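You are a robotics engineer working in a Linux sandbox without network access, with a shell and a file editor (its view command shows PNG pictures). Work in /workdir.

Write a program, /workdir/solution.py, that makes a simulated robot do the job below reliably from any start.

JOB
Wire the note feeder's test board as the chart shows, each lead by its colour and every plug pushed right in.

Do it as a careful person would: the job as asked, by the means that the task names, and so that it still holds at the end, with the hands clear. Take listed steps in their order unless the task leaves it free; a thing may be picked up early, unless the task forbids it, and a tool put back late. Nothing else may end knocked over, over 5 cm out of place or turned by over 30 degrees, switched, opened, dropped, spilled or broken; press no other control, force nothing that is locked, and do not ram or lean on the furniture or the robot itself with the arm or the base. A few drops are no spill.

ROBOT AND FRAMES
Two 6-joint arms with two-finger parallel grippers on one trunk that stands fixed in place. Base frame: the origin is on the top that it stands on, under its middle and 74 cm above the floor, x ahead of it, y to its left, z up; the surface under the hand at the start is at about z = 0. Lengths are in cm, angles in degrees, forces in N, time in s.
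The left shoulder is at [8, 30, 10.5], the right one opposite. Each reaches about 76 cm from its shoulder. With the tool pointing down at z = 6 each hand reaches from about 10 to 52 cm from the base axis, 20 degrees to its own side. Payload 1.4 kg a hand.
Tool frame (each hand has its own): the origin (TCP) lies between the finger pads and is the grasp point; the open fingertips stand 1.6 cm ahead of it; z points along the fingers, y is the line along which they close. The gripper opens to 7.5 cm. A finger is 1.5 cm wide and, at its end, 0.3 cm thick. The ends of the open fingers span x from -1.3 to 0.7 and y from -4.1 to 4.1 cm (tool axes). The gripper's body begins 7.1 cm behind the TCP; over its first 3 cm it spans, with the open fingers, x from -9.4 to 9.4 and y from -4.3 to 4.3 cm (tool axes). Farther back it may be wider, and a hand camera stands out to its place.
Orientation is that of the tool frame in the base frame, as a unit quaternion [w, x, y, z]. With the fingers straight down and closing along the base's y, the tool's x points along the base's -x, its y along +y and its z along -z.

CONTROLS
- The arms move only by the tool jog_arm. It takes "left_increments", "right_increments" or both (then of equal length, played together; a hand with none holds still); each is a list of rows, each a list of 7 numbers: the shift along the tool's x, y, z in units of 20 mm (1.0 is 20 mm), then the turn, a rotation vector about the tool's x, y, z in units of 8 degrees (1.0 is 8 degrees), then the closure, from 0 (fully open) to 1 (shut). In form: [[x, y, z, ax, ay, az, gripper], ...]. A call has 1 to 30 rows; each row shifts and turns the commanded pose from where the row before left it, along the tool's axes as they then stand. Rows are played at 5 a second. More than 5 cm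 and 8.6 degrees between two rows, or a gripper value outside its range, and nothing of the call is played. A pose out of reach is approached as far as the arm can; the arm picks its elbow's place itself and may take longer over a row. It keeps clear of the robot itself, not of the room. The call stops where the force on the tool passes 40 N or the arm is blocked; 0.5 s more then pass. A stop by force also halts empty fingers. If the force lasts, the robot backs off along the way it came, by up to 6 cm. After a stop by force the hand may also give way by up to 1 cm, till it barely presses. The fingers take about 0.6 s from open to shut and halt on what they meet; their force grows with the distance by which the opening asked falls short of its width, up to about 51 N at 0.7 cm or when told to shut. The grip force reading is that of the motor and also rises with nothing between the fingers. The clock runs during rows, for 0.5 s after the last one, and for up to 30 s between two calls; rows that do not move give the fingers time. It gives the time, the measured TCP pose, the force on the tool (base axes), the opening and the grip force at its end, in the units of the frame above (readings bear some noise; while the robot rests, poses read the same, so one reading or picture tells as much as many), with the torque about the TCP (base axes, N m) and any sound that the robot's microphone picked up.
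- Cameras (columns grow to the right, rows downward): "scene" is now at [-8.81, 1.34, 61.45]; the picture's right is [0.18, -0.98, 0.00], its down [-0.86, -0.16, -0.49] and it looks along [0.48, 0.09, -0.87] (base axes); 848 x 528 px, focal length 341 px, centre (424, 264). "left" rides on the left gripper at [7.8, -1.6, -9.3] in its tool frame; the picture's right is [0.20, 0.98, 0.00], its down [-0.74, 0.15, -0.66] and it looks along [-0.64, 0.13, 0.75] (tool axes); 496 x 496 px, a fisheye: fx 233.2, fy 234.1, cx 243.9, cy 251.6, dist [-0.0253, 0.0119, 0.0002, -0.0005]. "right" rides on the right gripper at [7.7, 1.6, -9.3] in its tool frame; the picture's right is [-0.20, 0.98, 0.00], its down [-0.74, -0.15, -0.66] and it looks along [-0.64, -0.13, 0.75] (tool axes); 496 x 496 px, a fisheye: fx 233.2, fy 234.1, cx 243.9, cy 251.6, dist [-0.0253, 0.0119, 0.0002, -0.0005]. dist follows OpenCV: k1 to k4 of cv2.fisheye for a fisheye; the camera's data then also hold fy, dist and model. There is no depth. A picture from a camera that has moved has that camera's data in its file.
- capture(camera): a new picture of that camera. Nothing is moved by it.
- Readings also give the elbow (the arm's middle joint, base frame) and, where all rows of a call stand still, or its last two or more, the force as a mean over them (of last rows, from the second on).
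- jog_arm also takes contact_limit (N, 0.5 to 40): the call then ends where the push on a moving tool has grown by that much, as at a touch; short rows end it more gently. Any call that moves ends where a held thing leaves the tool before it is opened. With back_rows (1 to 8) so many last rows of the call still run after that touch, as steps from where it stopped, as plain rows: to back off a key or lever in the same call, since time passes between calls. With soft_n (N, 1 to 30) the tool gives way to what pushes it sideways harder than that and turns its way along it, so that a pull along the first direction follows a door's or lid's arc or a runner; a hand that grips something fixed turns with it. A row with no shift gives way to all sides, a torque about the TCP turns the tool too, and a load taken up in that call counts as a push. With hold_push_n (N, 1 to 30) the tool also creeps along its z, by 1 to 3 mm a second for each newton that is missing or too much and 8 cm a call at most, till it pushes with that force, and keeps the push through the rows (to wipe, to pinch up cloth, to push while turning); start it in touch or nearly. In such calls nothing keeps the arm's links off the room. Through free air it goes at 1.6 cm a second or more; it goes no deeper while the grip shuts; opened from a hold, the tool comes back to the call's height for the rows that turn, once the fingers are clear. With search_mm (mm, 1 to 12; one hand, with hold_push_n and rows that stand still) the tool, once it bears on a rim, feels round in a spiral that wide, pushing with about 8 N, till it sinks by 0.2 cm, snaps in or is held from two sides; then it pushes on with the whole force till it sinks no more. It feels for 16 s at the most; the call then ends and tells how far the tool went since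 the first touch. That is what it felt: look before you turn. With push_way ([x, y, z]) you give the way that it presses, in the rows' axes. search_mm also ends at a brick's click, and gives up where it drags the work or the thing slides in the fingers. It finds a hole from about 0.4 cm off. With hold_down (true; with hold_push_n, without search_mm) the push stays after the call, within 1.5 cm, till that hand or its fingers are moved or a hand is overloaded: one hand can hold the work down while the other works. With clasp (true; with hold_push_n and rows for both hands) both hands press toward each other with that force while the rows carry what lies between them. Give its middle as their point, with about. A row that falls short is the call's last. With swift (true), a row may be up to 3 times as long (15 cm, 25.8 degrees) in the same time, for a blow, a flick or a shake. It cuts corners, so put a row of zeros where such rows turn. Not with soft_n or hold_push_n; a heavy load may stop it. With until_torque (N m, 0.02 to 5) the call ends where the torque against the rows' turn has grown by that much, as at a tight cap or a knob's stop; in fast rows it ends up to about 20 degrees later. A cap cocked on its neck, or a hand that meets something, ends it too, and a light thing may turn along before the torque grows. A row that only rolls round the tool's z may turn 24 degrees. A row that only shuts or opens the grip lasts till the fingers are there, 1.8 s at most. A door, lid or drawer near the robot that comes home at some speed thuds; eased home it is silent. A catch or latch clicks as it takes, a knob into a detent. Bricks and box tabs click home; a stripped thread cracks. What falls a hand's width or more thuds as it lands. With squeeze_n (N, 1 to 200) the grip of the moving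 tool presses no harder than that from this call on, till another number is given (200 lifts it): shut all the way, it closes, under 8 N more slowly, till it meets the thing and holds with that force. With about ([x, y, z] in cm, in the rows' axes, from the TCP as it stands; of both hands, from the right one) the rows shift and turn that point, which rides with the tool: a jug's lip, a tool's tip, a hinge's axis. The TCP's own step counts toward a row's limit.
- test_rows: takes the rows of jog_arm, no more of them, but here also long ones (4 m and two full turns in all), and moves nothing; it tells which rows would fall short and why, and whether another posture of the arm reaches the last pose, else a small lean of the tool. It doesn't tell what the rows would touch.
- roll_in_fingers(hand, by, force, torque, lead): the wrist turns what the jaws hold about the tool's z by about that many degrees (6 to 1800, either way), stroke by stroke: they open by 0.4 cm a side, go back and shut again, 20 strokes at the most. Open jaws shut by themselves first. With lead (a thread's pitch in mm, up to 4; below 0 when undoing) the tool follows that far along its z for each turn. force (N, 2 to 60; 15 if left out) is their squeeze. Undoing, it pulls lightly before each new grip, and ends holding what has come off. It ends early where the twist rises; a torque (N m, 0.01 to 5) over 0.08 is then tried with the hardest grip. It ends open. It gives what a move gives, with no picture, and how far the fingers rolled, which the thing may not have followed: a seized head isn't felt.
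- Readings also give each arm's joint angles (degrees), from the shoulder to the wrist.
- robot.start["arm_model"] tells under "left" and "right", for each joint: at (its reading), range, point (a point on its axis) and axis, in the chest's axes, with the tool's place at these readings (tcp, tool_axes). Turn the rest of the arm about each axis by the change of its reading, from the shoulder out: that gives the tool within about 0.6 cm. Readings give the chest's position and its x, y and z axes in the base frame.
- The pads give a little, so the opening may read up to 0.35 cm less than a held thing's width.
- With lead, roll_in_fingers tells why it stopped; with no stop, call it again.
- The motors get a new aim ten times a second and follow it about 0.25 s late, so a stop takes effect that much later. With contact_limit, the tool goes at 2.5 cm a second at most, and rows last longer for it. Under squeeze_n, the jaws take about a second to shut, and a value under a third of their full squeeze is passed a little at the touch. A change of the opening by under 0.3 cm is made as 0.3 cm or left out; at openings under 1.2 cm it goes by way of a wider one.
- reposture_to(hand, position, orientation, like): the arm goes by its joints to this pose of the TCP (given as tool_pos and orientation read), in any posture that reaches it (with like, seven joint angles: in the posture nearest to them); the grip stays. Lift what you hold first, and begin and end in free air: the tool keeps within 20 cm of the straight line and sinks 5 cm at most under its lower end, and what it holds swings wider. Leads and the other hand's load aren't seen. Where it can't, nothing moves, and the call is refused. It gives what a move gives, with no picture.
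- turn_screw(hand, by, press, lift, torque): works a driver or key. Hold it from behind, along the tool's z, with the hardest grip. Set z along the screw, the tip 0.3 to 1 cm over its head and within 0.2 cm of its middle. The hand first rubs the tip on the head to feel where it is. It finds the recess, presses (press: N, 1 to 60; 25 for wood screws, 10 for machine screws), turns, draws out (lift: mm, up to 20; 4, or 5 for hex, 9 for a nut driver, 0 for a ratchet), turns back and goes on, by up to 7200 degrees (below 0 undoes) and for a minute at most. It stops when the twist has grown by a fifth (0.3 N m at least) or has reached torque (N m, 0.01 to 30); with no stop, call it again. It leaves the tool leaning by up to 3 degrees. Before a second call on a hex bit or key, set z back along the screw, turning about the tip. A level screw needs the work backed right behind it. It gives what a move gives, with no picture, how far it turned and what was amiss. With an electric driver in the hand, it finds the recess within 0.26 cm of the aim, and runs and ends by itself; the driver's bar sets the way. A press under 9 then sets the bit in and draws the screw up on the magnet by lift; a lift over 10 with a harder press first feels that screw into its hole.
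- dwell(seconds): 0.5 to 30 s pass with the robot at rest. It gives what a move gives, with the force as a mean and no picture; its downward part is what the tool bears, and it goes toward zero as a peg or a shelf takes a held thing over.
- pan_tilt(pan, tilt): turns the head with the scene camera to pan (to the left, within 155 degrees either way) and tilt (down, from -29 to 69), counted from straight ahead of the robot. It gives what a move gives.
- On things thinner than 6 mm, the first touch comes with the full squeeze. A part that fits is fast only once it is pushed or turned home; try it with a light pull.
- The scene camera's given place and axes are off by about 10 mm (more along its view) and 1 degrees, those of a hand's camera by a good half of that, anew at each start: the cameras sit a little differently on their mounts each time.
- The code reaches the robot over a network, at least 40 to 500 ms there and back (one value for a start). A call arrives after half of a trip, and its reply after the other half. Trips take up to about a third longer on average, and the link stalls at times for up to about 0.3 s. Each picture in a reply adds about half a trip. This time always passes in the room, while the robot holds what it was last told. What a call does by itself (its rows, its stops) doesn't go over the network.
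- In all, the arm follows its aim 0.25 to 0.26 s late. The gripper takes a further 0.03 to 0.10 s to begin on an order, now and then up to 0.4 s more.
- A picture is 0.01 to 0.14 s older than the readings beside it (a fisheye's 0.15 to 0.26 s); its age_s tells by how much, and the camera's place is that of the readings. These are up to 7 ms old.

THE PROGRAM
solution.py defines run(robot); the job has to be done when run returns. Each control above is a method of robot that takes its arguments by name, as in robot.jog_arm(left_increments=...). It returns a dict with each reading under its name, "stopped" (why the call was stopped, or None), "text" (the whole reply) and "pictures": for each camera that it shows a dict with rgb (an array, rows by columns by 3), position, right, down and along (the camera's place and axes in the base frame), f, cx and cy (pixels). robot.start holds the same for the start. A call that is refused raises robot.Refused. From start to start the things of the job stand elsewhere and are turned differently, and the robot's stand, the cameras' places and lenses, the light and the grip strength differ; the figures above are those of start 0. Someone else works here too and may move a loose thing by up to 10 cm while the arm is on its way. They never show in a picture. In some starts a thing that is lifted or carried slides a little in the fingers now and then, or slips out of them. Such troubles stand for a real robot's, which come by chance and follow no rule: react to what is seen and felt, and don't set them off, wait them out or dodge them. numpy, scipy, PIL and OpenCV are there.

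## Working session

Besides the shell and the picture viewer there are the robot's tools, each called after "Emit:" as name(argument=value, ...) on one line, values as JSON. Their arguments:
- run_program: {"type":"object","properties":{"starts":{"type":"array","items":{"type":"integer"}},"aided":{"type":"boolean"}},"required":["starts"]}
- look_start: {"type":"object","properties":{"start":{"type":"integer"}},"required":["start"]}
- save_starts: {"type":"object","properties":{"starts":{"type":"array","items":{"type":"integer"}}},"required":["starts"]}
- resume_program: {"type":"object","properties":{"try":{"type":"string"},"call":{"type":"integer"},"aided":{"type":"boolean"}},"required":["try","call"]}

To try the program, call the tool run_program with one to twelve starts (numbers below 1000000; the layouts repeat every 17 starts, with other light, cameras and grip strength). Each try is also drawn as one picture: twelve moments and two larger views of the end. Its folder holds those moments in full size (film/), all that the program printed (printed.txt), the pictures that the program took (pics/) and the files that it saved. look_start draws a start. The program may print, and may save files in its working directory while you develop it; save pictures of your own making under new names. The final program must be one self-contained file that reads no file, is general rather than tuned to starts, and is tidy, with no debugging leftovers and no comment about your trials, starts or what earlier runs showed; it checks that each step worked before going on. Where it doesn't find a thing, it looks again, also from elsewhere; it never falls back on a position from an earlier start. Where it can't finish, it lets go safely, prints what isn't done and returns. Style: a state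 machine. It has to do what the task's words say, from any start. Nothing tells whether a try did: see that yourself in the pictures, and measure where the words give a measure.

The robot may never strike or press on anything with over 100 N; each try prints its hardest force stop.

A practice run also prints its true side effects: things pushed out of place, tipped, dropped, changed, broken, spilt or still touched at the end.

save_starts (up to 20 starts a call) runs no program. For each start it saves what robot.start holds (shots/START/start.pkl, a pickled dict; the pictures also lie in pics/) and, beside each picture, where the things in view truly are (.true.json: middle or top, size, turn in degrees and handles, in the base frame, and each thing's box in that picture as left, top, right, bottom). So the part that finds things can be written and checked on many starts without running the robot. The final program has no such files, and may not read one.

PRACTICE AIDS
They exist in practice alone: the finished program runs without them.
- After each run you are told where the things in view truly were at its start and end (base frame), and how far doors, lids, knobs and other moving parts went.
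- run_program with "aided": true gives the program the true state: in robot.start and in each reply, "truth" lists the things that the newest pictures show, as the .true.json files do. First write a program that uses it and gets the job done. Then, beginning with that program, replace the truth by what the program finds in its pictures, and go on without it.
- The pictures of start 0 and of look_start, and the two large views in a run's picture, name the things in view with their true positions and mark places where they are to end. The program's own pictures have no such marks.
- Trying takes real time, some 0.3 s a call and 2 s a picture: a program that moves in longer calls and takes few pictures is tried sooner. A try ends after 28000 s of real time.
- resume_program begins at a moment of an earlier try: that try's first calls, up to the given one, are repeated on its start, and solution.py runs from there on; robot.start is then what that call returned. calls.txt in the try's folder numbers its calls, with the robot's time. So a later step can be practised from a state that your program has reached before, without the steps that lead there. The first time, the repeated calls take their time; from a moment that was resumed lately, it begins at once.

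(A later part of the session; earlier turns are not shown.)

```bash
cd /workdir; cat src/g_job.py | sed -n 1,420p
```

```text
# ----------------------------------------------------------------------------------- the job

def top_grasp(way, lean, pitch=0.0):
    """A plug with this pitch across the tips of a leaning hand, its pin toward the camera (way 1) or not (way -1)."""
    axis = np.array([way * cosd(lean - pitch), 0, sind(lean - pitch)])
    return Plug(np.array([-0.1, 0, 0.95 + 0.5 * abs(sind(lean))]) + 0.8 * axis, axis)


def from_above(plug, way, roll, grasp, back):
    """The tool pose so far back from this grasp of a lying plug, rolled about the plug by so many degrees."""
    closing = turn(plug.axis * math.radians(roll)) @ unit(np.cross(plug.axis, way * UP))
    return holding(grasp, plug.centre, plug.axis, closing, back)


def pin_is_free(grasp):
    """Whether a hand that holds a plug like this leaves the other hand room to take the pin."""
    return grasp.axis[2] > sind(-5 if grasp.axis[0] < 0 else -17)


REAR_GRASP = Plug((0.19, 0, 1.2), (cosd(62), 0, sind(62)))
PIN_GRASP = Plug((0.42, 0, 3.28), (-sind(10), 0, -cosd(10)))
PICK_OPENING = 2.1
BODY_WIDTHS = (0.85, 1.3)                         # readings of a hand that has shut on a plug's body ...
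PIN_WIDTHS = (0.1, 0.6)                           # ... and on its pin
PIN_LENGTH = PLUG_TIP - PLUG_FACE
HOME_GAPS = (0.22, 0.55)                          # a plug seen higher over its block is not home: from near, from far
CLEAR_HEIGHT = 23.0                               # an empty hand that has risen so far is out of the cords
HANGING_HEIGHT = 53.0                             # a lead that hangs from so high passes over the arches
FIRM_PUSH = 30                                    # N
MOST_SETBACKS, MOST_STEPS = 30, 400

# Places to search for plugs, in the board's frame.
SEARCH_PLACES = [(30, 3), (-30, 8), (42, 8), (0, 0), (28, -10), (-26, -6), (13, 0), (-13, 0), (28, 17),
                 (-40, 14), (46, -6), (0, 14), (0, -14), (-42, -2), (-26, 20), (56, 6), (42, 22)]

# Where to aim the pin in turn, from the hole's middle: away from the camera, and sideways.
PECKS = [(0, 0), (0, 0), (-0.1, 0), (0.1, 0), (-0.2, 0), (0, 0.1), (0, -0.1), (0.2, 0)]


class Job:
    """The state machine: each state is a method that returns the next one.

    survey, calibrate and plan come once.  Each plug then goes through find, pick, present, clamp,
    regrasp, approach, insert, seat and check; inspect ends the job.  rake and fetch move a plug that
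    lies badly, retake takes hold of one that stands proud, and a setback leads to recover.
    """

    def __init__(self, robot):
        self.robot = robot
        self.left, self.right = Arm(robot, "left"), Arm(robot, "right")
        self.room = None
        self.wiring = {}                          # colour: its two sockets
        self.lying = {}                           # colour: its loose plugs as last seen
        self.todo = None                          # colours, one entry for each plug still to go in
        self.retakes = dict.fromkeys(SOCKETS, 0)  # how often the plug in each socket was taken hold of again
        self.home = set()                         # sockets whose plugs have been seen right in
        self.unchecked = list(SOCKETS)            # sockets that have yet to be looked at when all is in
        self.failures = 0                         # setbacks with the plug in work
        self.again = None                         # the state to try again with the plug still in the hand
        self.colour = self.socket = None          # the plug in work and where it is to go
        self.plug = None                          # its pose in the world while it is clamped or stands
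        self.trailing = None                      # where the lead's other plug lies, if that is loose too
        self.station = None                       # centre, axis and upward side of the plug at the handover
        self.closing = None                       # the line along which the left hand closes at the socket
        self.sides_tried = []                     # the lines along which it has closed there before
        self.hole = None                          # the socket's middle as the left camera sees it

    def run(self):
        state, setbacks = self.survey, 0
        for _ in range(MOST_STEPS):
            note("STATE", state.__name__, self.colour, self.socket, "call", self.robot.n, "t", self.robot.clock)  #D
            checkpoint(self, state)  #D
            try:
                state = state()
            except (Setback, self.robot.Refused) as trouble:
                print(f"{state.__name__}: {trouble}")
                note("SETBACK", state.__name__, trouble)  #D
                state, setbacks, self.failures = self.recover, setbacks + 1, self.failures + 1
            if state is None or setbacks > MOST_SETBACKS:
                break
        self.finish()

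    # ---- things that many states do

    def other(self, arm):
        return self.right if arm is self.left else self.left

    def park(self, arm, withdraw=False):
        """Take the hand out of the way, unless it is there; with withdraw it first opens and draws back."""
        q = arm.chain.home + (0, -0.3, 0.15, 0, 0, 0)
        q[0] = math.radians(55 if arm is self.left else 0) * arm.chain.axes[0, 2]
        if self.room is None:
            arm.go(q)
        elif np.abs(arm.q - q).max() > 0.1:
            if withdraw:
                arm.let_go()
            self.room.travel(arm, q, speed=20.0, rest=0)

    def keeper(self):
        """The hand that holds the plug, if one does."""
        return next((arm for arm in (self.left, self.right) if arm.holds), None)

    def chance(self):
        """A random cost that grows with the setbacks, so that a step is not tried the same way for ever."""
        return self.room.random.uniform(0, self.failures)

    def sight(self, arm, plug, screens=()):
        """What is known of the plug after another look with this hand's camera."""
        seen = observe(arm.look(), self.colour, plug, screens)
        if seen is None:
            raise Setback(f"the {arm.name} camera does not show the {self.colour} plug where it was")
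        note("    belief", arm.name, seen.centre, seen.axis, "truth", true_plug(self, seen))  #D
        return seen

    def take_body(self, arm, plug):
        """Shut the hand on the body of this plug."""
        opening = arm.opening
        arm.grip(0.0)
        width = arm.width
        if not BODY_WIDTHS[0] < width < BODY_WIDTHS[1]:
            arm.grip(opening)
            raise Setback(f"the {arm.name} hand shut to {width:.1f} cm, not on a plug's body")
        arm.load = plug.into(*arm.pose()).loosen(0.12, 4).loosen(0.5, 10, np.array([0.0, 1, 0]))
        arm.load.between_pads()

    def check_load(self, arm):
        """See that the plug is still in the fingers, and how it sits; gives the picture."""
        arm.wait()
        if not BODY_WIDTHS[0] < arm.width < BODY_WIDTHS[1]:
            raise Setback(f"the {self.colour} plug is no longer in the {arm.name} hand")
        view = arm.look()
        slips = (0.1, 3), (0.5, 15 if arm.load.axis[2] > 0.7 else 3)
        beliefs = [arm.load.copy().loosen(*slip).between_pads() for slip in slips]
        near, wide = (observe(view, self.colour, belief.out_of(*arm.pose())) for belief in beliefs)
        seen = wide if near is None or wide and wide.quality > max(1.5 * near.quality, 0.14) else near
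        if seen is None:
            raise Setback(f"the {self.colour} plug is not seen in the {arm.name} hand")
        arm.load = seen.into(*arm.pose())
        note("    load", arm.load.centre, yaw_of(arm.load.axis[[0, 2]]), arm.load.axis[1], "width", arm.width, "quality", near and near.quality, wide and wide.quality)  #D
        return view

    def crowding(self, place, reach):
        """How far the other loose leads come within reach of this place."""
        points = [plug.at(along) for colour in set(self.todo) - {self.colour}
                  for plug in self.lying.get(colour, []) for along in (1.5, 0, -1.5, -5, -9, -13)]
        return max([0.0] + [reach - math.dist(place, point) for point in points])

    # ---- getting to know the place

    def survey(self):
        """Read the chart and find the board with the head's camera."""
        for arm in (self.left, self.right):
            arm.opening = 4.0
            self.park(arm)
        for pan, tilt in ((25, 50), (15, 55), (35, 45), (0, 50), (25, 62), (-25, 50)):
            self.robot.pan_tilt(pan=pan, tilt=tilt)
            view = View(self.robot.capture(camera="scene")["pictures"]["scene"])
            chart = read_chart(view)
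            board, score = locate_board(view, np.array([32.0, 15, 0]), 45, range(-180, 0, 3))
            if chart and score > 0.45:
                self.wiring, foot = chart
                self.room = Room(board, foot, (self.left, self.right))
                return self.calibrate
        raise Setback("the chart and the board are not both in view")

    def calibrate(self):
        """Look at the sockets from many postures with each hand, and fit the arms' errors to them."""
        room = self.room
        for arm, u, count in ((self.left, 0, 14), (self.right, 6, 12)):
            self.park(self.other(arm))
            arm.errors = np.zeros_like(arm.errors)
            postures, _ = room.viewpoints(arm, room.board.point(u, 0, BLOCK_TOP), 17, 33)
            if len(postures) < count:
                raise Setback(f"the {arm.name} hand has no view of the board")
            chosen = [postures[0]]
            while len(chosen) < count:
                apart = np.linalg.norm((postures[:, None] - chosen) * (2, 1, 1, 1, 1.5, 0.7), axis=2).min(1)
                chosen.append(postures[apart.argmax()])
            views = []
            while chosen:
                room.travel(arm, chosen.pop(np.abs(chosen - arm.q).max(1).argmin()), rest=3)
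                views.append(arm.look())
            seen_before = room.board.centre
            room.board = fit_arm(arm, views, room.board, arm is self.left)
            room.chart.centre += room.board.centre - seen_before
        return self.plan

    def look_over(self, place):
        """Look down on this place from a new viewpoint, with a hand that can; gives the loose plugs by colour."""
        room = self.room
        for steepness, arm in itertools.product((0.9, 0.7), (self.left, self.right)):
            postures, sights = room.viewpoints(arm, place, 19, 29 if room.board.beyond(place) > 0 else 36)
            good = np.linalg.norm(arm.camera_pose(postures)[0] - arm.camera_pose(arm.q)[0], axis=1) > 6
            if (good & (sights[:, 2] < -steepness)).any():
                break
        else:
            return {}
        self.park(self.other(arm))
        over_edge = np.maximum(0, sights @ (place - room.board.centre) / 20 + 0.15)
        costs = np.abs(postures - arm.q).max(1) / 15 + sights[:, 2] + 0.3 * over_edge - good
        room.travel(arm, postures[costs.argmin()], rest=3)
        view, found = arm.look(), {}
        room.follow_board(view)
        for colour in set(self.todo or self.wiring):
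            plugs = [plug.loosen(1.0, 0, unit(plug.centre - view.p)) for plug in spot_plugs(view, colour, room)]
            if plugs:
                found[colour] = plugs
        note("  look_over", arm.name, place, view.tag, {c: [(p.centre.round(1).tolist(), round(float(p.quality), 2)) for p in found[c]] for c in found})  #D
        return found

    def plan(self):
        """See where the leads lie, and order the work: the inner sockets from the back, then the outer ones."""
        for u, v in SEARCH_PLACES:
            if len(self.lying) < len(self.wiring):
                self.lying = self.look_over(self.room.board.point(u, v)) | self.lying
        ends = {colour: min(SOCKETS[name] for name in names) for colour, names in self.wiring.items()}
        self.todo = sorted(2 * list(ends), key=lambda colour: (abs(ends[colour][0]), -ends[colour][1], ends[colour]))
        restrict(self)  #D
        note("  plan", self.todo)  #D
        return self.find

    # ---- picking a plug up

    def find(self):
        """Look for the next plug, first where it was last; one that keeps failing is left till later."""
        if not self.todo:
            return self.inspect
        if self.failures > 5:
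            self.todo, self.failures = sorted(self.todo, key=self.todo[0].__eq__), 0
        self.colour = self.todo[0]
        anchor = self.room.leash = self.room.anchor(self.colour)
        places = [self.room.board.point(u, v) for u, v in SEARCH_PLACES]
        if self.colour in self.lying:
            last = at_height(np.mean([plug.centre for plug in self.lying[self.colour]], 0), 0)
            places = [last] + sorted(places, key=lambda place: math.dist(place, last))
        for place in places:
            if anchor is None or math.dist(place, anchor) < CORD_LENGTH + 8:
                if self.confirm(self.look_over(place).get(self.colour)):
                    return self.pick
        raise Setback(f"no loose {self.colour} plug is to be seen")

    def confirm(self, plugs):
        """Whether some of these plugs are seen alike from another viewpoint too, which a cord in the air is not."""
        for _ in range(3):
            if not plugs:
                break
            alike = [plug for plug in plugs for old in self.lying.get(self.colour, [])
                     if math.dist(plug.centre, old.centre) < 1.6 and plug.axis @ old.axis > 0.7]
            self.lying[self.colour] = alike[:2 if self.room.leash is None else 1] or plugs
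            if alike:
                return True
            plugs = self.look_over(plugs[0].centre).get(self.colour)
        return False

    def grasps(self, arm, plug, ways=(1, -1), rolls=(0, -22, 22)):
        """The ways in which this hand can take the plug from above, as (cost, way, roll, grasp)."""
        pitch = math.degrees(math.asin(plug.axis[2]))
        for way, roll, lean in itertools.product(ways, rolls, (-30, -22, -12, 0, 8, 16, 24, 31)):
            grasp = top_grasp(way, lean, pitch)
            postures = [arm.solve(*from_above(plug, way, roll, grasp, back), margin=0.5) for back in (-0.4, 4.5)]
            if all(q is not None for q in postures):
                points, tips = arm.outline(postures[0], PICK_OPENING), hand_points(PICK_OPENING)[:, 2] > 0
                points[tips, 2] = points[tips, 2].clip(plug.at(-0.8)[2] + 0.3)
                room = self.room.clearance(points).min()
                if room > -0.4:
                    detour = arm is self.right or not pin_is_free(grasp)
                    end_on = max(0.0, unit(grasp.centre - arm.mount[0]) @ grasp.axis - 0.8)
                    awkward = abs(lean - 6 - pitch / 4) / 12 + 0.4 * way + abs(roll) / 15 + 15 * end_on
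                    strained = max(0.0, 4 - arm.chain.margin(np.array(postures)).min())
                    hooked = max(0.0, 1 - self.room.headroom(arm.camera_pose(postures[0])[0]))
                    yield awkward + (strained + hooked) / 2 + 5 * max(0.0, 0.7 - room) + 10 * detour, way, roll, grasp

    def first_socket(self):
        """The socket for the plug in work: of its lead's free ones, the left one or the back one."""
        free = [name for name in self.wiring[self.colour] if name not in self.room.seated]
        return min(free, key=lambda name: SOCKETS[name][0] - SOCKETS[name][1])

    def curls_back(self, plug):
        """Whether, with this plug seated first, the cord's own bend would draw the other one toward the board."""
        side = SOCKETS[self.first_socket()][0]
        return any(side * np.cross(plug.axis, other.centre - plug.centre)[2] > 0 for other in self.lying[self.colour])

    def pick(self):
        """Take the plug across its body; the right hand only fetches what the left cannot reach."""
        plugs = self.lying[self.colour]
        options = [(cost + self.crowding(plug.at(-0.8), 2.5) + 2.5 * self.curls_back(plug) + self.chance(), arm, plug, *how)
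                   for arm in (self.left, self.right) for plug in plugs for cost, *how in self.grasps(arm, plug)]
        cost, *best = min(options, key=lambda option: option[0], default=[math.inf])
        if -2 < self.room.board.beyond(plugs[0].centre) < 2.5 and self.room.leash is not None and cost > 4 - self.chance():
            return self.rake
        if not options:
            raise Setback(f"neither hand can get at the {self.colour} plug")
        arm, plug, way, roll, grasp = best
        note("  pick", arm.name, plug.centre, plug.axis, way, roll, yaw_of(grasp.axis[[0, 2]]), "cost", cost, self.curls_back(plug))  #D
        rest = [other.centre for other in plugs if other is not plug] + [plug.at(-8)]
        self.trailing = rest[0] if self.room.leash is None else None
        self.park(self.other(arm))
        arm.opening = PICK_OPENING
        self.room.travel(arm, arm.posture(*from_above(plug, way, roll, grasp, 4.5)), rest=3)
        for back in (1.8, 0.9):
            plug = self.room.rest_on_ground(self.sight(arm, plug.loosen(0.25, 4)))
            grasp = min(self.grasps(arm, plug, [way], [roll]), key=lambda option: option[0], default=[grasp])[-1]
            arm.settle(*from_above(plug, way, roll, grasp, back), within=0.2)
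        arm.slide(*from_above(plug, way, roll, grasp, -0.3))
        note("    down", arm.pose()[0] - from_above(plug, way, roll, grasp, 0)[0], arm.force)  #D
        self.take_body(arm, plug)
        self.again = self.present if arm is self.left else self.fetch
        arm.withdraw(4.0)
        self.check_load(arm)
        if self.room.leash is None:
            self.draw_out(arm, plugs)
        return self.again

    def draw_out(self, arm, plugs):
        """Draw the lead of these plugs along the table, if its loop lies under the board."""
        onward = unit(at_height(np.mean([plug.axis for plug in plugs], 0), 0))
        loop = np.mean([plug.centre for plug in plugs], 0) - np.outer(range(4, 16), onward)
        depth, (p, R) = 3.5 - self.room.board.beyond(loop).min(), arm.pose()
        for distance in np.arange(min(2 * depth + 4, 16), 4, -2):
            q = arm.solve(p + distance * onward, R, arm.q)
            if q is not None and self.room.gap(arm, q) > 1.5:
                note("  draw out", distance)  #D
                arm.slide(p + distance * onward, R)
                self.trailing = p + distance * onward
                return

    def rake(self):
        """Sweep a plug that lies at the board's edge out onto the table, with the shut fingers."""
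        room, left, board = self.room, self.left, self.room.board
        place = board.local(self.lying[self.colour][0].centre)[:2]
        across = (np.abs(place) - BOARD_HALF).argmax()
        outward = np.sign(place[across]) * board.axes[:, across]
        edge = board.point(*place) + (0.4 - board.beyond(board.point(*place))) * outward
        stroke = [edge + out * outward + z * UP for out, z in ((0, 9), (0, 4.5), (0, 1.9), (3, 1.9), (7, 1.9), (9, 8))]
        self.park(self.right)
        left.opening = 0.0
        for along in sorted((1, -1), key=lambda along: self.chance()):
            R = frame(-UP - 0.3 * outward, along * np.cross(UP, outward))
            path = [left.solve(p + 0.5 * outward, R) for p in stroke]
            if all(q is not None for q in path) and room.fixed_clearance(left.outline(np.array(path))).min() > 1.5:
                room.travel(left, path[0])
                left.settle(*left.pose(path[1]))
                note("  rake", place, along)  #D
                left.follow([left.lead(q, last) for last, q in zip(path[1:], path[2:])], speed=4.0)
                left.opening, self.failures = PICK_OPENING, self.failures + 1
                return self.find
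        raise Setback(f"the {self.colour} plug cannot be swept clear of the board")

    def fetch(self):
        """Lay the held plug on a free spot of the table, where the left hand can take it well."""
        arm, room = self.keeper(), self.room
        if arm is None:
            return self.find
        load = arm.load
        height = max(FINGER_APEX[2], load.tip[2], load.rear[2]) + 0.7
        spots = [room.board.point(u, v) for u in (-32, -26, 26, 32) for v in range(-10, 15, 4)]
        for spot in sorted(spots, key=lambda spot: self.crowding(spot, 8) + abs(math.dist(spot, self.left.base) - 36) / 3
                           + math.dist(spot, arm.pose()[0]) / 10 + self.chance()):
            turns = [frame(-UP, heading(yaw)) for yaw in range(0, 360, 30)]
            for R in sorted(turns, key=lambda R: (self.left.base - spot) @ R @ load.axis):
                low, high = (arm.solve(at_height(spot, z), R, margin=5) for z in (height, height + 7))
                if low is not None and high is not None and min(room.gap(arm, high) - 2.5, room.cord_slack(arm, high, load)) > -1:
                    room.travel(arm, high, speed=10.0)
                    arm.go(low, speed=6.0)
                    self.lying[self.colour] = [load.out_of(*arm.pose())]
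                    arm.let_go()
                    return self.find
        arm.let_go()
        raise Setback("there is no free spot to lay the plug down")

    # ---- carrying

    def lifted(self, place, height, camera=None):
        """A posture with the left hand so high over this place, its camera turned as nearly that way as may be."""
        inward = yaw_of(self.left.base - place)
        roll = 70 if camera is None else np.clip((yaw_of(camera) - inward + 180) % 360 - 180, -95, 95)
        return self.left.aloft(at_height(place, height), frame(-UP, heading(inward + roll)))

    def free_spot(self, hole):
        """A place on the table beside the board for the loose end of a lead that goes into this socket."""
        board = self.room.board
        side = np.sign(board.local(hole)[0])

        def cost(spot):
            return (self.crowding(spot, 10) + 0.5 * max(0.0, abs(math.dist(spot, self.left.base) - 35) - 5)
                    + 0.1 * abs(board.local(spot)[1] - 6))

        return min((at_height(hole, 0) + 23 * side * heading(board.yaw + angle) for angle in range(-30, 31, 5)), key=cost)

    def lay_out(self, spot, hole, camera=None):
        """Lift the whole lead, lower its loose end on the spot, and draw it straight toward the hole."""
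        left, inward = self.left, unit(at_height(hole - spot, 0))
        note("  swing", self.trailing, spot, self.room.board.local(spot))  #D
        self.room.travel(left, self.lifted(self.trailing, 25))
        left.go(self.lifted(self.trailing, HANGING_HEIGHT), rest=2)
        left.go(self.lifted(spot, HANGING_HEIGHT, camera), rest=8)
        via = [self.lifted(spot, height, camera) for height in (40, 28)]
        left.go(self.lifted(spot + 8 * inward, 20, camera), via, speed=8.0)
        self.trailing = spot

    # ---- taking the plug again from behind

    def handover_poses(self, centre, axis, up):
        """Tool poses at the handover: left showing the pin, left from behind, right on the pin."""
        side = np.cross(up, axis)
        return (holding(self.left.load, centre, axis, -np.sign(self.left.load.axis[0]) * side),
                holding(REAR_GRASP, centre, axis, -side), holding(PIN_GRASP, centre, axis, up))

    def handover_fits(self, *station):
        arms, backs, spares = (self.left, self.left, self.right), (5, 5, 8), (4, 10, 12)
        for arm, (p, R), grasp, back, spare in zip(arms, self.handover_poses(*station), (None, REAR_GRASP, None), backs, spares):
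            near, far = arm.solve(p, R, margin=spare), arm.solve(p - back * R[:, 2], R, margin=spare / 2)
            if near is None or far is None or self.room.gap(arm, near) < 2 or self.room.cord_slack(arm, near, grasp) < 0:
                return False
        return True

    def present(self):
        """Hold the pin out to the right hand."""
        room, left = self.room, self.left
        if not pin_is_free(left.load):
```

```bash
cd /workdir; sed -n 420,750p src/g_job.py
```

```text
        if not pin_is_free(left.load):
            return self.fetch
        if room.leash is None and room.board.local(self.trailing)[0] < BOARD_HALF[0]:
            hole = room.board.socket("MOTOR +")
            self.lay_out(self.free_spot(hole), hole)
        wish = np.minimum(room.board.point(26, 5, 20), (33, math.inf, math.inf))
        if room.leash is not None:
            wish = at_height(room.leash + 14 * unit(at_height(wish - room.leash, 0)), 24)
            if at_height(left.pose()[0] - room.leash, 0) @ (wish - room.leash) < 0:
                room.travel(left, self.lifted(room.leash, 26, left.base - room.leash), speed=12.0, rest=0)
        for offset in sorted(room.random.normal(0, 1.3, (1200, 5)), key=np.linalg.norm):
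            centre = wish + offset[:3] * (5, 5, 2)
            axis = heading(yaw_of(centre - left.base) - 57 + 10 * offset[3])
            up = turn(axis * math.radians(48 + 8 * offset[4])) @ UP
            if self.handover_fits(centre, axis, up):
                self.station = centre, axis, up
                note("  station", centre, yaw_of(axis), up, offset)  #D
                room.travel(left, left.posture(*self.handover_poses(*self.station)[0]), speed=10.0, rest=3)
                return self.clamp
        return self.fetch

    def clamp(self):
        """Take the pin with the right hand."""
        left, right = self.left, self.right
        self.check_load(left)
        if not pin_is_free(left.load):
            return self.fetch
        held = left.load.out_of(*left.pose())
        closing = np.cross(left.pose()[1][:, 1], held.axis)
        closing *= np.sign(closing @ self.station[2])
        plug = held.copy().loosen(0.3, 2)
        note("    left belief", plug.centre, plug.axis, "truth", true_plug(self, plug))  #D

        def pose(back):
            return holding(PIN_GRASP, plug.centre, plug.axis, closing, back)

        right.opening = 2.2
        self.room.travel(right, right.posture(*pose(8)), speed=18.0, rest=0)
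        for back in (4.0, 1.8):
            right.settle(*pose(back), within=0.3)
            plug = observe(right.look(), self.colour, plug.loosen(0.08, 1), left.solids()) or plug
            note("    right belief", plug.centre, plug.axis)  #D
        back = 0.0
        for _ in range(3):
            right.grip(1.6)
            right.settle(*pose(back))
            right.look()  #D
            right.grip(0.0)
            note("    clamped", right.width, right.force, left.force)  #D
            if PIN_WIDTHS[0] < right.width < PIN_WIDTHS[1]:
                right.load = PIN_GRASP.copy()
                self.plug = held.loosen(0.2, 4).square_to(right.pose()[1][:, 1])
                return self.regrasp
            back += 0.5 if right.width > PIN_WIDTHS[1] else -0.35
        right.grip(2.2)
        raise Setback("the right hand does not get hold of the pin")

    def regrasp(self):
        """Let go with the left hand and take the body again from behind."""
        left, right, plug = self.left, self.right, self.plug.copy()
        up = right.pose()[1][:, 1]
        left.let_go(2.8, 5.0)
        self.again = self.regrasp

        def pose(grasp, back):
            return holding(grasp, plug.centre, plug.axis, -np.cross(up, plug.axis), back)

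        for grasp, back in ((top_grasp(1, 20), 4.5), (REAR_GRASP, 4.0), (REAR_GRASP, 1.5)):
            if grasp is not REAR_GRASP and left.solve(*pose(grasp, back)) is None:
                continue
            if back > 3:
                self.room.travel(left, left.posture(*pose(grasp, back)), rest=3)
            else:
                left.settle(*pose(grasp, back), within=0.2)
            plug = self.sight(left, plug.loosen(0.1, 2).square_to(up), right.solids())
        left.settle(*pose(REAR_GRASP, 0))
        self.take_body(left, plug)
        self.again = self.approach
        self.park(right, withdraw=True)
        self.check_load(left)
        return self.approach

    # ---- plugging in

    def upright(self, tip, grasp=None, back=0.0):
        """The left hand's pose with the held pin pointing down at this point."""
        return holding(grasp or self.left.load, tip + PLUG_TIP * UP, -UP, self.closing, back)

    def choose_side(self, hole, grasp, far_end):
        """Choose from which side the left hand works at this socket: with room, a view of the hole, and the
        cord's far end away from the camera, which must not come under an arch."""
        room, left, options = self.room, self.left, []
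        cord = at_height(far_end - hole, 0) / max(1.0, math.dist(far_end, hole))
        for yaw in range(0, 360, 10):
            self.closing = np.cross(heading(yaw), UP)
            deep = left.solve(*self.upright(hole - PIN_LENGTH * UP, grasp), margin=12)
            high = left.solve(*self.upright(hole + 4 * UP, grasp), margin=3)
            if deep is not None and high is not None and room.cord_slack(left, high, left.load) > 0:
                p, R = left.pose(deep)
                points = p + hand_points(2.4) @ R.T
                gap = min(room.clearance(points, but=self.socket).min(), (room.fixed_clearance(points).min() - 2) / 3)
                camera = left.camera_pose(deep)[0]
                sight = np.linspace(hole, camera + PIN_LENGTH * UP, 20)[3:]
                score = (min(gap, 1.0) + 3 * min(room.clearance(sight, but=self.socket).min(), 1.0)
                         + 0.3 * min(room.cord_slack(left, np.linspace(left.q, high, 20), left.load).min(), 0.0)
                         - 0.5 * heading(yaw) @ cord + min(left.chain.margin(high), 16) / 20
                         + 0.6 * min(room.headroom(camera) - 2.5, 0.0)
                         - sum(ramp(self.closing @ tried, 0.7, 0.9) for tried in self.sides_tried))
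                if gap > 0.3:
                    options.append((score, self.closing))
        if not options:
            raise Setback(f"the left hand cannot get at socket {self.socket}")
        self.closing = max(options, key=lambda option: option[0])[1]
        self.sides_tried.append(self.closing)

    def approach(self):
        """Bring the pin over its socket: from above the arches, or in low so that a loose end stays out on the table."""
        room, left = self.room, self.left
        self.socket = self.first_socket()
        hole = room.board.socket(self.socket)
        if room.leash is None:
            spot = self.free_spot(hole)
            self.choose_side(hole, left.load, spot)
            self.lay_out(spot, hole, np.cross(UP, self.closing))
            entries = [hole + 9 * unit(at_height(spot - hole, 0)) + 4.5 * UP]
        else:
            self.choose_side(hole, left.load, room.leash)
            entries = [at_height(hole, z) for z in range(22, 11, -2) if math.dist(left.pose()[0][:2], hole[:2]) > 10]
        for tip in entries:
            q = left.solve(*self.upright(tip), margin=3)
            if q is not None and room.cord_slack(left, q, left.load) > 0.5:
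                room.travel(left, q, speed=10.0, rest=0)
                break
        note("  approach", yaw_of(np.cross(UP, self.closing)) - room.board.yaw, np.degrees(left.posture(*self.upright(hole + 4 * UP))))  #D
        room.travel(left, left.posture(*self.upright(hole + 4 * UP)), speed=10.0, rest=3)
        return self.insert

    def insert(self):
        """Touch the block beside the socket, see from there where the hole is, and set the pin into it."""
        left, board = self.left, self.room.board
        view = self.check_load(left)
        if self.room.follow_board(view):
            raise Setback("the board has been moved")
        ring = find_ring(view, board.socket(self.socket), 1.2)
        if ring is None:
            raise Setback(f"socket {self.socket} is not seen where it was")
        hole = self.hole = view.hit(ring, BLOCK_TOP)
        note("    hole", hole - board.socket(self.socket))  #D
        away = unit(at_height(hole - view.p, 0))
        aim = hole + board.axes @ (math.copysign(0.8, away @ board.axes[:, 0]), 0.4 * away @ board.axes[:, 1], 0)
        if self.peck(aim) > 0.4:
            raise Setback(f"the pin met nothing beside socket {self.socket}")
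        drift = self.see_miss(level=True) - (aim - hole)
        for along, across in PECKS:
            aim = hole + along * away + across * np.cross(UP, away) - drift
            if self.peck(aim) > 0.25:
                return self.seat
            drift += 0.55 * (self.see_miss() - (aim - hole) - drift)
        raise Setback(f"the pin does not enter socket {self.socket}")

    def peck(self, aim):
        """Lower the pin lightly on this point, each joint coming the same way each time; gives how deep it got."""
        left = self.left
        high, low, deep = (left.need(*self.upright(aim + z * UP)) for z in (1.6, 0.6, -0.4))
        way = np.where(deep - high > math.radians(-0.2), 1, -1)
        lag = way * (JOINT_FRICTION + JOINT_PLAY)
        start = low - way * np.maximum(abs(low - high), math.radians(1.3))
        path = [high - lag, start - lag, start - lag, low + lag, deep + lag, deep + lag + left.give(deep, -2.5 * UP)]
        if not left.follow(path, speed=3.0, rest=2):
            raise Setback(f"the left arm was stopped over socket {self.socket}")
        note("    peck", aim - self.hole, "depth", BLOCK_TOP - left.place(left.load.tip)[2], left.force, "truth", true_tip(self))  #D
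        return BLOCK_TOP - left.place(left.load.tip)[2]

    def see_miss(self, level=False):
        """By how much the pin, standing on the block, is seen to miss the hole; level takes its length from that."""
        left = self.left
        view = left.look()
        seen = observe(view, self.colour, left.load.copy().loosen(0.1, 3).out_of(*left.pose()))
        if seen is None or seen.axis[2] > -cosd(9):
            raise Setback("the plug is not seen upright over its socket")
        tip, ring = view.hit(view.project(seen.tip), BLOCK_TOP), find_ring(view, self.hole, 0.4)
        if level:
            seen.centre += tip - seen.tip
            left.load = seen.into(*left.pose())
        note("    miss", tip - (self.hole if ring is None else view.hit(ring, BLOCK_TOP)), ring is not None, "tilt", np.degrees(seen.axis[:2]), "truth", true_tip(self))  #D
        return tip - (self.hole if ring is None else view.hit(ring, BLOCK_TOP))

    def push(self):
        """Push the held plug down, a little harder row by row, and ease off; gives how far it went."""
        left = self.left
        start = left.place(left.load.tip)
        hole = at_height(start, BLOCK_TOP)
        mouth = left.need(*self.upright(hole))
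        for force in range(6, 46, 4):
            depth = min(BLOCK_TOP - left.place(left.load.tip)[2] + 0.3, PIN_LENGTH + 0.1)
            q = left.need(*self.upright(hole - depth * UP))
            moved = left.follow([left.lead(q, mouth) + left.give(q, -force * UP)], speed=3.0)
            note("    push", force, moved, left.place(left.load.tip) - hole, left.force)  #D
            if not moved or left.force[2] > FIRM_PUSH:
                break
        left.follow([left.reading], speed=3.0, rest=2)
        note("    eased", left.place(left.load.tip) - hole, left.force, "advance", start[2] - left.place(left.load.tip)[2])  #D
        return start[2] - left.place(left.load.tip)[2]

    def seat(self):
        """Push the plug home, letting it right itself between pushes, till it goes no farther."""
        left = self.left
        self.push()
        self.room.seated[self.socket], self.unchecked, self.sides_tried = self.todo.pop(0), list(SOCKETS), []
        if self.trailing is not None:
            self.lying[self.colour] = [Plug(self.hole + 21 * unit(self.trailing - self.hole), UP)]
        for _ in range(3):
            plug = Plug(left.place(left.load.centre), -UP)
            left.grip(1.8)
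            left.look()  #D
            note("    truth", true_tip(self))  #D
            self.take_body(left, plug)
            if self.push() < 0.17:
                break
        left.let_go()
        return self.check

    def unseat(self):
        """Put the socket in work back on the list."""
        self.todo.insert(0, self.room.seated.pop(self.socket))
        self.home.discard(self.socket)
        self.lying[self.colour] = [Plug(self.hole, UP)]
        self.room.leash = self.room.anchor(self.colour)

    def standing(self, view):
        """The plug that this view shows standing in the socket in work, or None."""
        block = self.hole + box((-1, 1), (-1, 1), (-2, -0.15))
        belief = Plug(self.hole + (PLUG_FACE + 0.3) * UP, -UP, 0.06, 1).loosen(0.4, 0, UP)
        plug = observe(view, self.colour, belief, [block])
        return plug if plug and plug.quality > 0.18 else None

    def views_of_socket(self):
        """Slanting pictures of the socket in work: from where the left hand is, then from other sides."""
        left = self.left
        sight = self.hole - left.camera_pose(left.q)[0]
        if np.linalg.norm(sight) < 32 and -0.85 < unit(sight)[2] < -0.4:
            left.wait()
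            yield left.look()
        left.rise(CLEAR_HEIGHT)
        for q in self.room.viewpoints(left, self.hole, 17, 30, steepest=0.82)[0][:4]:
            self.room.travel(left, q, rest=3)
            yield left.look()

    def check(self):
        """See whether the plug is right in; one that stands proud is pushed again, one that is gone is sought."""
        gaps = []
        for view in self.views_of_socket():
            plug = self.standing(view)
            note("    check", view.tag, self.socket, plug and (plug.at(PLUG_FACE) - self.hole, plug.quality), "truth", true_tip(self))  #D
            if plug:
                self.plug = plug
                gaps.append(plug.at(PLUG_FACE)[2] - BLOCK_TOP)
                if np.mean(gaps) < HOME_GAPS[self.socket in self.home]:
                    self.home.add(self.socket)
                    self.failures = 0
                    self.left.rise(CLEAR_HEIGHT)
                    return self.find
            elif self.room.follow_board(view):
                self.hole = self.room.board.socket(self.socket)
                return self.check
            elif find_ring(view, self.hole, 0.5, least=0.85) is not None:
                gaps = []
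                break
        if not gaps:
            self.unseat()
            raise Setback(f"no plug is seen standing in socket {self.socket}")
        self.home.discard(self.socket)
        self.retakes[self.socket] += 1
        return self.retake if self.retakes[self.socket] < 3 else self.find

    def retake(self):
        """Take hold again of a plug that stands part way in."""
        left, plug = self.left, self.plug
        self.choose_side(self.hole, REAR_GRASP, self.hole)
        left.opening = 2.4
        self.room.travel(left, left.posture(*self.upright(plug.tip, REAR_GRASP, 4.0)), rest=3)
        for back in (1.5, 0.0):
            plug = self.sight(left, plug.loosen(0.08, 1))
            left.settle(*self.upright(plug.tip, REAR_GRASP, back), within=0.12)
        self.take_body(left, plug)
        self.unseat()
        self.again = self.approach
        return self.seat

    def inspect(self):
        """When all is in, look once more at each plug."""
        if not self.unchecked:
            return None
        self.socket = self.unchecked.pop()
        self.colour, self.hole = self.room.seated[self.socket], self.room.board.socket(self.socket)
        self.room.leash = self.trailing = None
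        return self.check

    # ---- when a step has failed, and at the end

    def clear_hands(self, keeper=None):
        for arm in (self.right, self.left):
            if arm is not keeper:
                self.park(arm, withdraw=True)

    def recover(self):
        """Part the hands; try the step again with the plug in hand, or lay it down and begin anew."""
        for arm in (self.left, self.right):
            arm.wait()
        keeper = self.keeper()
        self.clear_hands(keeper)
        if keeper is None:
            return self.survey if self.todo is None else self.find
        keeper.rise(CORD_TOP + 2)
        return self.again if self.failures % 2 else self.fetch

    def finish(self):
        """Leave the hands empty and clear, and tell what is not done."""
        for step in (self.recover, self.fetch, self.clear_hands):
            try:
                step()
            except (Setback, self.robot.Refused) as trouble:
                print(f"finish: {trouble}")
        missing = [name for name in SOCKETS if name not in self.home]
        print(f"Not done: no plug was seen right in at {', '.join(missing)}." if missing else "All eight plugs are in.")


def run(robot):
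    Job(robot).run()
```

```bash
cd /workdir; cat src/a_head.py src/b_arm.py
```

```text
"""Wire the note feeder's test board as its chart shows.

The left hand picks each plug up from above.  The right hand then holds it by the pin while the
left hand takes it again from behind, and the left hand pushes it into its socket.  Both hand
cameras are first calibrated on the board's sockets.

Lengths are in cm and forces in N.  Angles are in degrees, joint vectors in radians.  World poses
are those of the base frame, with the table top at z = 0.
"""
import contextlib
import functools
import itertools
import math

import cv2
import numpy as np
from scipy import ndimage
from scipy.optimize import least_squares
from scipy.spatial import ConvexHull, cKDTree
from scipy.spatial.transform import Rotation

UP = np.array([0.0, 0.0, 1.0])


class Setback(Exception):
    """A step did not work; the message says what was seen or felt."""


# ---------------------------------------------------------------------------------- geometry

def unit(v):
    v = np.asarray(v, float)
    return v / np.linalg.norm(v, axis=-1, keepdims=True)


def cosd(angle):
    return math.cos(math.radians(angle))


def sind(angle):
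    return math.sin(math.radians(angle))


def heading(yaw, rise=0.0):
    """Unit vector with this compass angle and this rise over the level."""
    return np.array([cosd(yaw) * cosd(rise), sind(yaw) * cosd(rise), sind(rise)])


def yaw_of(v):
    return math.degrees(math.atan2(v[1], v[0]))


def turn(rotvec):
    return cv2.Rodrigues(np.asarray(rotvec, float))[0]


def rotvec(R):
    return Rotation.from_matrix(R).as_rotvec()


def frame(z, x):
    """Axes with this z, and x as near to the given one as can be."""
    z = unit(z)
    x = unit(x - np.dot(x, z) * z)
    return np.column_stack([x, np.cross(z, x), z])


def at_height(point, z):
    return np.array([point[0], point[1], z])


def ramp(value, low, high):
    return np.clip((value - low) / (high - low), 0.0, 1.0)


# -------------------------------------------------------------------------------------- arms

JOINTS = [0, 1, 3, 4, 5, 6]                       # the readings list one joint that never moves
JOINT_STIFFNESS = np.array([80.0, 80, 80, 10, 10, 10])          # N m per radian
JOINT_FRICTION = np.radians([0.3, 0.5, 0.5, 0.6, 0.5, 0.5])     # how far a motor trails its command
JOINT_PLAY = np.radians([0.15, 0.04, 0.04, 0.05, 0.07, 0.06])   # how far a link trails its motor
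JOINT_SAG = np.array([0, 0.6, 0.2, 0.6, 0.7, 0.2])              # degrees with the hand's weight ...
SAG_LEVER = np.array([1, 40, 40, 15, 10, 4])                    # ... this far from the joint
HAND_MASS_CENTRE = np.array([-4.0, 0, -12])
WALL = -40.0                                      # y that nothing may pass: a wall stands beside the right arm
FULL_OPENING = 7.5
FINGER_APEX = np.array([0.57, 0.0, 1.55])         # the corner of a tip that its camera sees foremost ...
APEX_INSET = 0.17                                 # ... lies this far behind the pad


@functools.lru_cache
def hand_points(opening):
    """Points of the tool frame that outline fingers, gripper body, wrist and camera."""
    y = opening / 2
    flare = min(y + 2.5, 4.3)
    lines = [[(0.6, y + 0.3, 1.6), (1, y + 0.9, -1.8), (1.3, y + 2.8, -5.5), (0.5, 4.3, -7.1), (0, 4, -19)],
             [(-0.6, y + 0.3, 1.6), (-4, y + 1.5, -2.8), (-8.3, flare, -4.5), (-9.4, 4.3, -7.1), (-8, 4, -19)],
             [(0, y, 1.6), (-4, y, -2.8), (-8.3, min(y, 1), -4.5), (-9.4, 1, -7.1)],
             [(-4, y + 1.5, -2.8), (-4.5, 4.6, -6), (-4.5, 4.6, -19)],
             [(0.5, 1, -9), (6.4, 1, -8), (9.2, 1, -8), (9.2, 1, -10.8)],
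             [(6.4, 2.8, -8), (9.2, 2.8, -8), (9.2, 2.8, -10.8)]]
    side = np.vstack([np.linspace(a, b, 2 + int(math.dist(a, b) / 1.5))
                      for line in lines for a, b in zip(line, line[1:])])
    return np.vstack([side, side * (1, -1, 1)])


def box(xs, ys, zs):
    return np.array(list(itertools.product(xs, ys, zs)), float)


def gripper_solids(opening):
    """The two fingers and the gripper's body as convex solids in the tool frame."""
    tip, waist, root = box((-0.55, 0.6), (0, 0.3), [1.55]), box((-3, 0.9), (0, 1.0), [-1.8]), box((-6, 1.2), (0, 2.8), [-5.6])
    return [(np.vstack(part) + (0, opening / 2, 0)) * (1, side, 1) for part in ((tip, waist), (waist, root))
            for side in (1, -1)] + [box((-9.4, 1.0), (-4.6, 4.6), (-5.6, -20))]


class Chain:
    """One arm's kinematics as its motors report them."""

    def __init__(self, model, chest, chest_axes):
        axes = np.array(chest_axes).T
        self.home = np.radians(model["at"])[JOINTS]
        self.range = np.radians(model["range"])[JOINTS]
        self.points = np.array(model["point"])[JOINTS] @ axes.T + chest
        self.axes = unit(np.array(model["axis"])[JOINTS] @ axes.T)
        self.cross = np.cross(np.eye(3), self.axes[:, None])
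        self.tcp = axes @ model["tcp"] + chest
        self.tool = Rotation.from_matrix(axes @ np.array(model["tool_axes"]).T).as_matrix()

    def links(self, q):
        """Tool position and axes, joint places and axes, for one joint vector or a stack of them."""
        angles = (q - self.home)[..., None, None]
        turns = np.eye(3) + np.sin(angles) * self.cross + (1 - np.cos(angles)) * (self.cross @ self.cross)
        R, t, points, axes = np.broadcast_to(np.eye(3), (*q.shape[:-1], 3, 3)), np.zeros(3), [], []
        for i, (point, axis) in enumerate(zip(self.points, self.axes)):
            points.append(R @ point + t)
            axes.append(R @ axis)
            R = R @ turns[..., i, :, :]
            t = points[-1] - R @ point
        return R @ self.tcp + t, R @ self.tool, np.stack(points, -2), np.stack(axes, -2)

    def forward(self, q):
        return self.links(q)[:2]

    def levers(self, q, point, force):
        """Torque on each joint of a force at this point of the tool frame."""
        p, R, points, axes = self.links(q)
        return (axes * np.cross((p + R @ point)[..., None, :] - points, force)).sum(-1)

    def inverse(self, p, R, q):
        """The joint angles near q that give this pose, or None."""
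        weight = np.array([1, 1, 1, 15, 15, 15.0])
        for _ in range(30):
            here, tool, points, axes = self.links(q)
            error = weight * np.r_[p - here, cv2.Rodrigues(R @ tool.T)[0].ravel()]
            if np.linalg.norm(error) < 0.005:
                return q
            J = weight[:, None] * np.vstack([np.cross(axes, here - points).T, axes.T])
            step = J.T @ np.linalg.solve(J @ J.T + 0.3 * np.eye(6), error)
            q = q + step * min(1.0, 0.5 / np.abs(step).max())
        return None

    def margin(self, q):
        """Degrees to the nearest joint limit; a nearly straight elbow, or one near the wall, counts like a limit."""
        to_limit = np.degrees(np.minimum(q - self.range[:, 0], self.range[:, 1] - q).min(-1))
        to_straight = (np.maximum(np.degrees(q[..., 2]) - 18, 0) / 10) ** 2
        to_wall = 4 * (self.links(q)[2][..., 2, 1] - 4 - WALL)
        return np.min([to_limit, to_straight, to_wall], 0)


class Arm:
    """One arm: its readings, its calibration and the commands sent to it."""

    # Calibration vector: camera shift and turn, joint offsets, shift and turn of the base, sag.
    SPREAD = np.array([0.7] * 3 + [1.0] * 3 + [1.5] * 6 + [0.7, 0.7, 0.3] + [0.3] * 3 + [0.3] * 5)

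    def __init__(self, robot, name):
        start = robot.start
        self.robot, self.name = robot, name
        self.chain = Chain(start["arm_model"][name], start["chest position"], start["chest axes"])
        self.base = at_height(self.chain.points[0], 0.0)
        self.errors = np.zeros(len(self.SPREAD))
        self.q = self.chain.home
        self.read(start)
        self.aim = self.reading                   # the joint vector of the commanded pose ...
        self.aim_known = True                     # ... which the robot alters when a pose is out of reach
        self.opening = FULL_OPENING
        self.load = None                          # the plug that the hand holds, in the tool frame
        p, R = self.chain.forward(self.reading)
        camera = View(start["pictures"][name])
        self.mount = R.T @ (camera.p - p), R.T @ camera.R
        self.cast = np.zeros(3)
        self.cast = View(start["pictures"][name], self).colour_cast()

    def read(self, reply):
        w, x, y, z = reply[self.name + "_orientation"]
        coarse = np.radians(reply[self.name + "_joint angles"])[JOINTS]
        fine = self.chain.inverse(np.array(reply[self.name + "_tool_pos"]),
                                  Rotation.from_quat([x, y, z, w]).as_matrix(), coarse)
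        self.track(coarse if fine is None else fine)
        self.width = reply[self.name + "_width"]
        self.force = np.array(reply[self.name + "_force"])

    def track(self, reading):
        """The links follow their motors once the play is taken up."""
        self.reading, self.q = reading, np.clip(self.q, reading - JOINT_PLAY, reading + JOINT_PLAY)

    def bends(self, q):
        """How far the joints truly stand from q: their offsets and their sag under the hand's weight."""
        sag = (JOINT_SAG + np.r_[0, self.errors[18:]]) / SAG_LEVER
        return np.radians(self.errors[6:12] + sag * self.chain.levers(q, HAND_MASS_CENTRE, -UP))

    def base_pose(self):
        R = turn(np.radians(self.errors[15:18]))
        return self.base + self.errors[12:15] - R @ self.base, R

    def pose(self, q=None):
        """Where the tool truly is at these joint readings (by default the present ones)."""
        q = self.q if q is None else q
        p, R = self.chain.forward(q + self.bends(q))
        shift, tilt = self.base_pose()
        return p @ tilt.T + shift, tilt @ R

    def camera_pose(self, q):
        p, R = self.pose(q)
        return p + R @ (self.mount[0] + self.errors[:3]), R @ turn(np.radians(self.errors[3:6])) @ self.mount[1]

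    def place(self, point):
        """A point of the tool frame in the world."""
        p, R = self.pose()
        return p + R @ point

    def outline(self, q=None, opening=None):
        """The hand's outline points in the world, for one joint vector or a stack of them."""
        p, R = self.pose(q)
        points = hand_points(self.opening if opening is None else opening)
        if self.load:
            points = np.vstack([points, self.load.tip])
        return p[..., None, :] + points @ np.swapaxes(R, -1, -2)

    def solve(self, p, R, near=None, margin=2.0):
        """Joint readings at which the tool truly has this pose, or None."""
        shift, tilt = self.base_pose()
        p, R = tilt.T @ (p - shift), tilt.T @ R
        if near is None:
            near = self.chain.home.copy()
            bearing = math.radians(yaw_of(p - 17 * R[:, 2] - self.base))
            near[0] = bearing * self.chain.axes[0, 2]
            twist = self.chain.forward(near)[1].T @ R
            near[5] -= math.atan2(twist[1, 0] - twist[0, 1], twist[0, 0] + twist[1, 1])
        q = self.chain.inverse(p, R, near)
        if q is None:
            return None
        q = (q - self.bends(q - self.bends(q)) + math.pi) % (2 * math.pi) - math.pi
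        return q if self.chain.margin(q) >= margin else None

    def posture(self, p, R, near=None):
        """Joint readings for a pose that has to be reached."""
        q = self.solve(p, R, near, margin=0.5)
        if q is None:
            raise Setback(f"the {self.name} arm cannot reach {np.round(p, 1)}")
        return q

    def aloft(self, p, R):
        """Joint readings for this high pose, with the tool swung outward no more than it must be."""
        outward = unit(at_height(p, 0) - self.base)
        for lean in np.radians(range(0, 120, 10)):
            q = self.solve(p + 5 * math.sin(lean) * outward, turn(lean * np.cross(outward, UP)) @ R, margin=3)
            if q is not None:
                return q
        raise Setback(f"the {self.name} arm cannot rise to {np.round(p, 1)}")

    def need(self, p, R):
        """Joint readings for a pose close to the present one."""
        return self.posture(p, R, self.q)

    def give(self, q, force):
        """How far beyond q the joints must be commanded for the held pin to exert this force."""
        return self.chain.levers(q, self.load.tip, force) / 100 / JOINT_STIFFNESS

    def rows(self, path, speed):
        """jog_arm rows that take the commanded pose through these joint vectors."""
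        rows, last = [], self.aim
        for goal in path:
            count = 1
            while True:
                poses = [self.chain.forward(last + (goal - last) * i / count) for i in range(count + 1)]
                steps = np.array([[*(Ra.T @ (b - a) / 2), *(np.degrees(rotvec(Ra.T @ Rb)) / 8)]
                                  for (a, Ra), (b, Rb) in zip(poses, poses[1:])])
                load = max(np.linalg.norm(steps[:, :3], axis=1).max() * 10 / speed,
                           np.linalg.norm(steps[:, 3:], axis=1).max())
                if load <= 1:
                    break
                count = int(count * load) + 1
            rows += steps.tolist()
            last = goal
        return rows

    def send(self, rows, **options):
        """Play the rows; False if the arm was stopped or fell short."""
        closure = 1 - self.opening / FULL_OPENING
        for i in range(0, len(rows), 30):
            part = [[*map(float, row), float(closure)] for row in rows[i:i + 30]]
            reply = self.robot.jog_arm(**{self.name + "_increments": part}, **options)
            self.read(reply)
            if reply["stopped"] or any("out of reach" in key for key in reply):
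                self.aim_known = bool(reply["stopped"])
                if reply["stopped"] or np.linalg.norm(self.force) < 10:
                    self.aim = self.reading
                return False
        return True

    def follow(self, path, speed=14.0, rest=1, **options):
        """Command these joint vectors in turn, at so many cm a second; False if stopped."""
        rows = self.rows(path, speed) + [[0.0] * 6] * rest
        self.aim = path[-1]
        return self.send(rows, **options)

    def lead(self, q, start):
        """The command that brings the joints from start to q against their friction."""
        return q + (JOINT_FRICTION + JOINT_PLAY) * np.clip((q - start) / math.radians(0.25), -1, 1)

    def reset_aim(self):
        """Make the present pose the commanded one."""
        p, R = self.chain.forward(self.reading)
        x, y, z, w = Rotation.from_matrix(R).as_quat().tolist()
        like = np.insert(np.degrees(self.reading), 2, 0).tolist()
        with contextlib.suppress(self.robot.Refused):
            self.read(self.robot.reposture_to(hand=self.name, position=p.tolist(), orientation=[w, x, y, z], like=like))
            self.aim, self.aim_known = self.reading, True

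    def go(self, q, via=(), **options):
        """Move through free air to q; where the joints end up tells if the commanded pose has drifted."""
        if not self.aim_known:
            self.reset_aim()
        origin, start = self.q, via[-1] if len(via) else self.q
        if not self.follow([*via, self.lead(q, start)], **options):
            self.follow([self.q + (origin - self.q) * min(1.0, 0.15 / (np.abs(origin - self.q).max() + 1e-6))], speed=6.0)
            raise Setback(f"the {self.name} arm was stopped on its way")
        self.aim = self.aim + 0.12 * np.clip(self.q - q, -0.015, 0.015) * (np.abs(q - start) > 0.05)

    def slide(self, p, R, speed=6.0, rest=2):
        """Move straight to this pose."""
        here = self.pose()[0]
        goal, via = self.need(p, R), []
        if math.dist(here, p) > 3:
            via = [self.need((here + p) / 2, self.pose((self.q + goal) / 2)[1])]
        self.go(goal, via, speed=speed, rest=rest)

    def settle(self, p, R, within=0.1):
        """Move straight to this pose and work off what friction leaves of the way."""
        self.slide(p, R)
        goal = self.need(p, R)
        for _ in range(3):
            if math.dist(self.pose()[0], p) < within:
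                break
            short = goal - self.q
            onward = np.abs(self.aim - self.reading) > 0.4 * JOINT_FRICTION
            onward &= np.sign(self.aim - self.reading) == np.sign(short)
            aim = np.where(onward, self.aim + short, goal + (0.85 * JOINT_FRICTION + JOINT_PLAY) * np.sign(short))
            self.follow([np.where(np.abs(short) > np.radians([0.06, 0.06, 0.08, 0.12, 0.12, 0.4]), aim, self.aim)], rest=2)
            note("      settle", np.degrees(short), np.degrees(goal - self.q), self.pose()[0] - p)  #D

    def withdraw(self, distance):
        """Move the hand straight back, as far toward this distance as the arm can."""
        p, R = self.pose()
        for share in (1.0, 0.7, 0.4):
            goal = self.solve(p - share * distance * R[:, 2], R, self.q, margin=0.5)
            if goal is not None:
                self.follow([self.lead(goal, self.q)], speed=8.0, rest=0)
                return

    def rise(self, height):
        """Go straight up to this height, if the hand is lower."""
        p, R = self.pose()
        if p[2] < height:
            self.go(self.aloft(at_height(p, height), R), speed=10.0, rest=0)

    def wait(self):
        """Come to rest and take new readings."""
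        self.send([[0.0] * 6])

    def grip(self, opening):
        self.opening = opening
        self.wait()

    def let_go(self, opening=2.4, distance=4.0):
        self.grip(opening)
        self.load = None
        self.withdraw(distance)

    @property
    def holds(self):
        return self.load is not None and self.width > 0.1

    def look(self):
        return View(self.robot.capture(camera=self.name)["pictures"][self.name], self)

    def solids(self):
        p, R = self.pose()
        return [p + solid @ R.T for solid in gripper_solids(self.width)]
```

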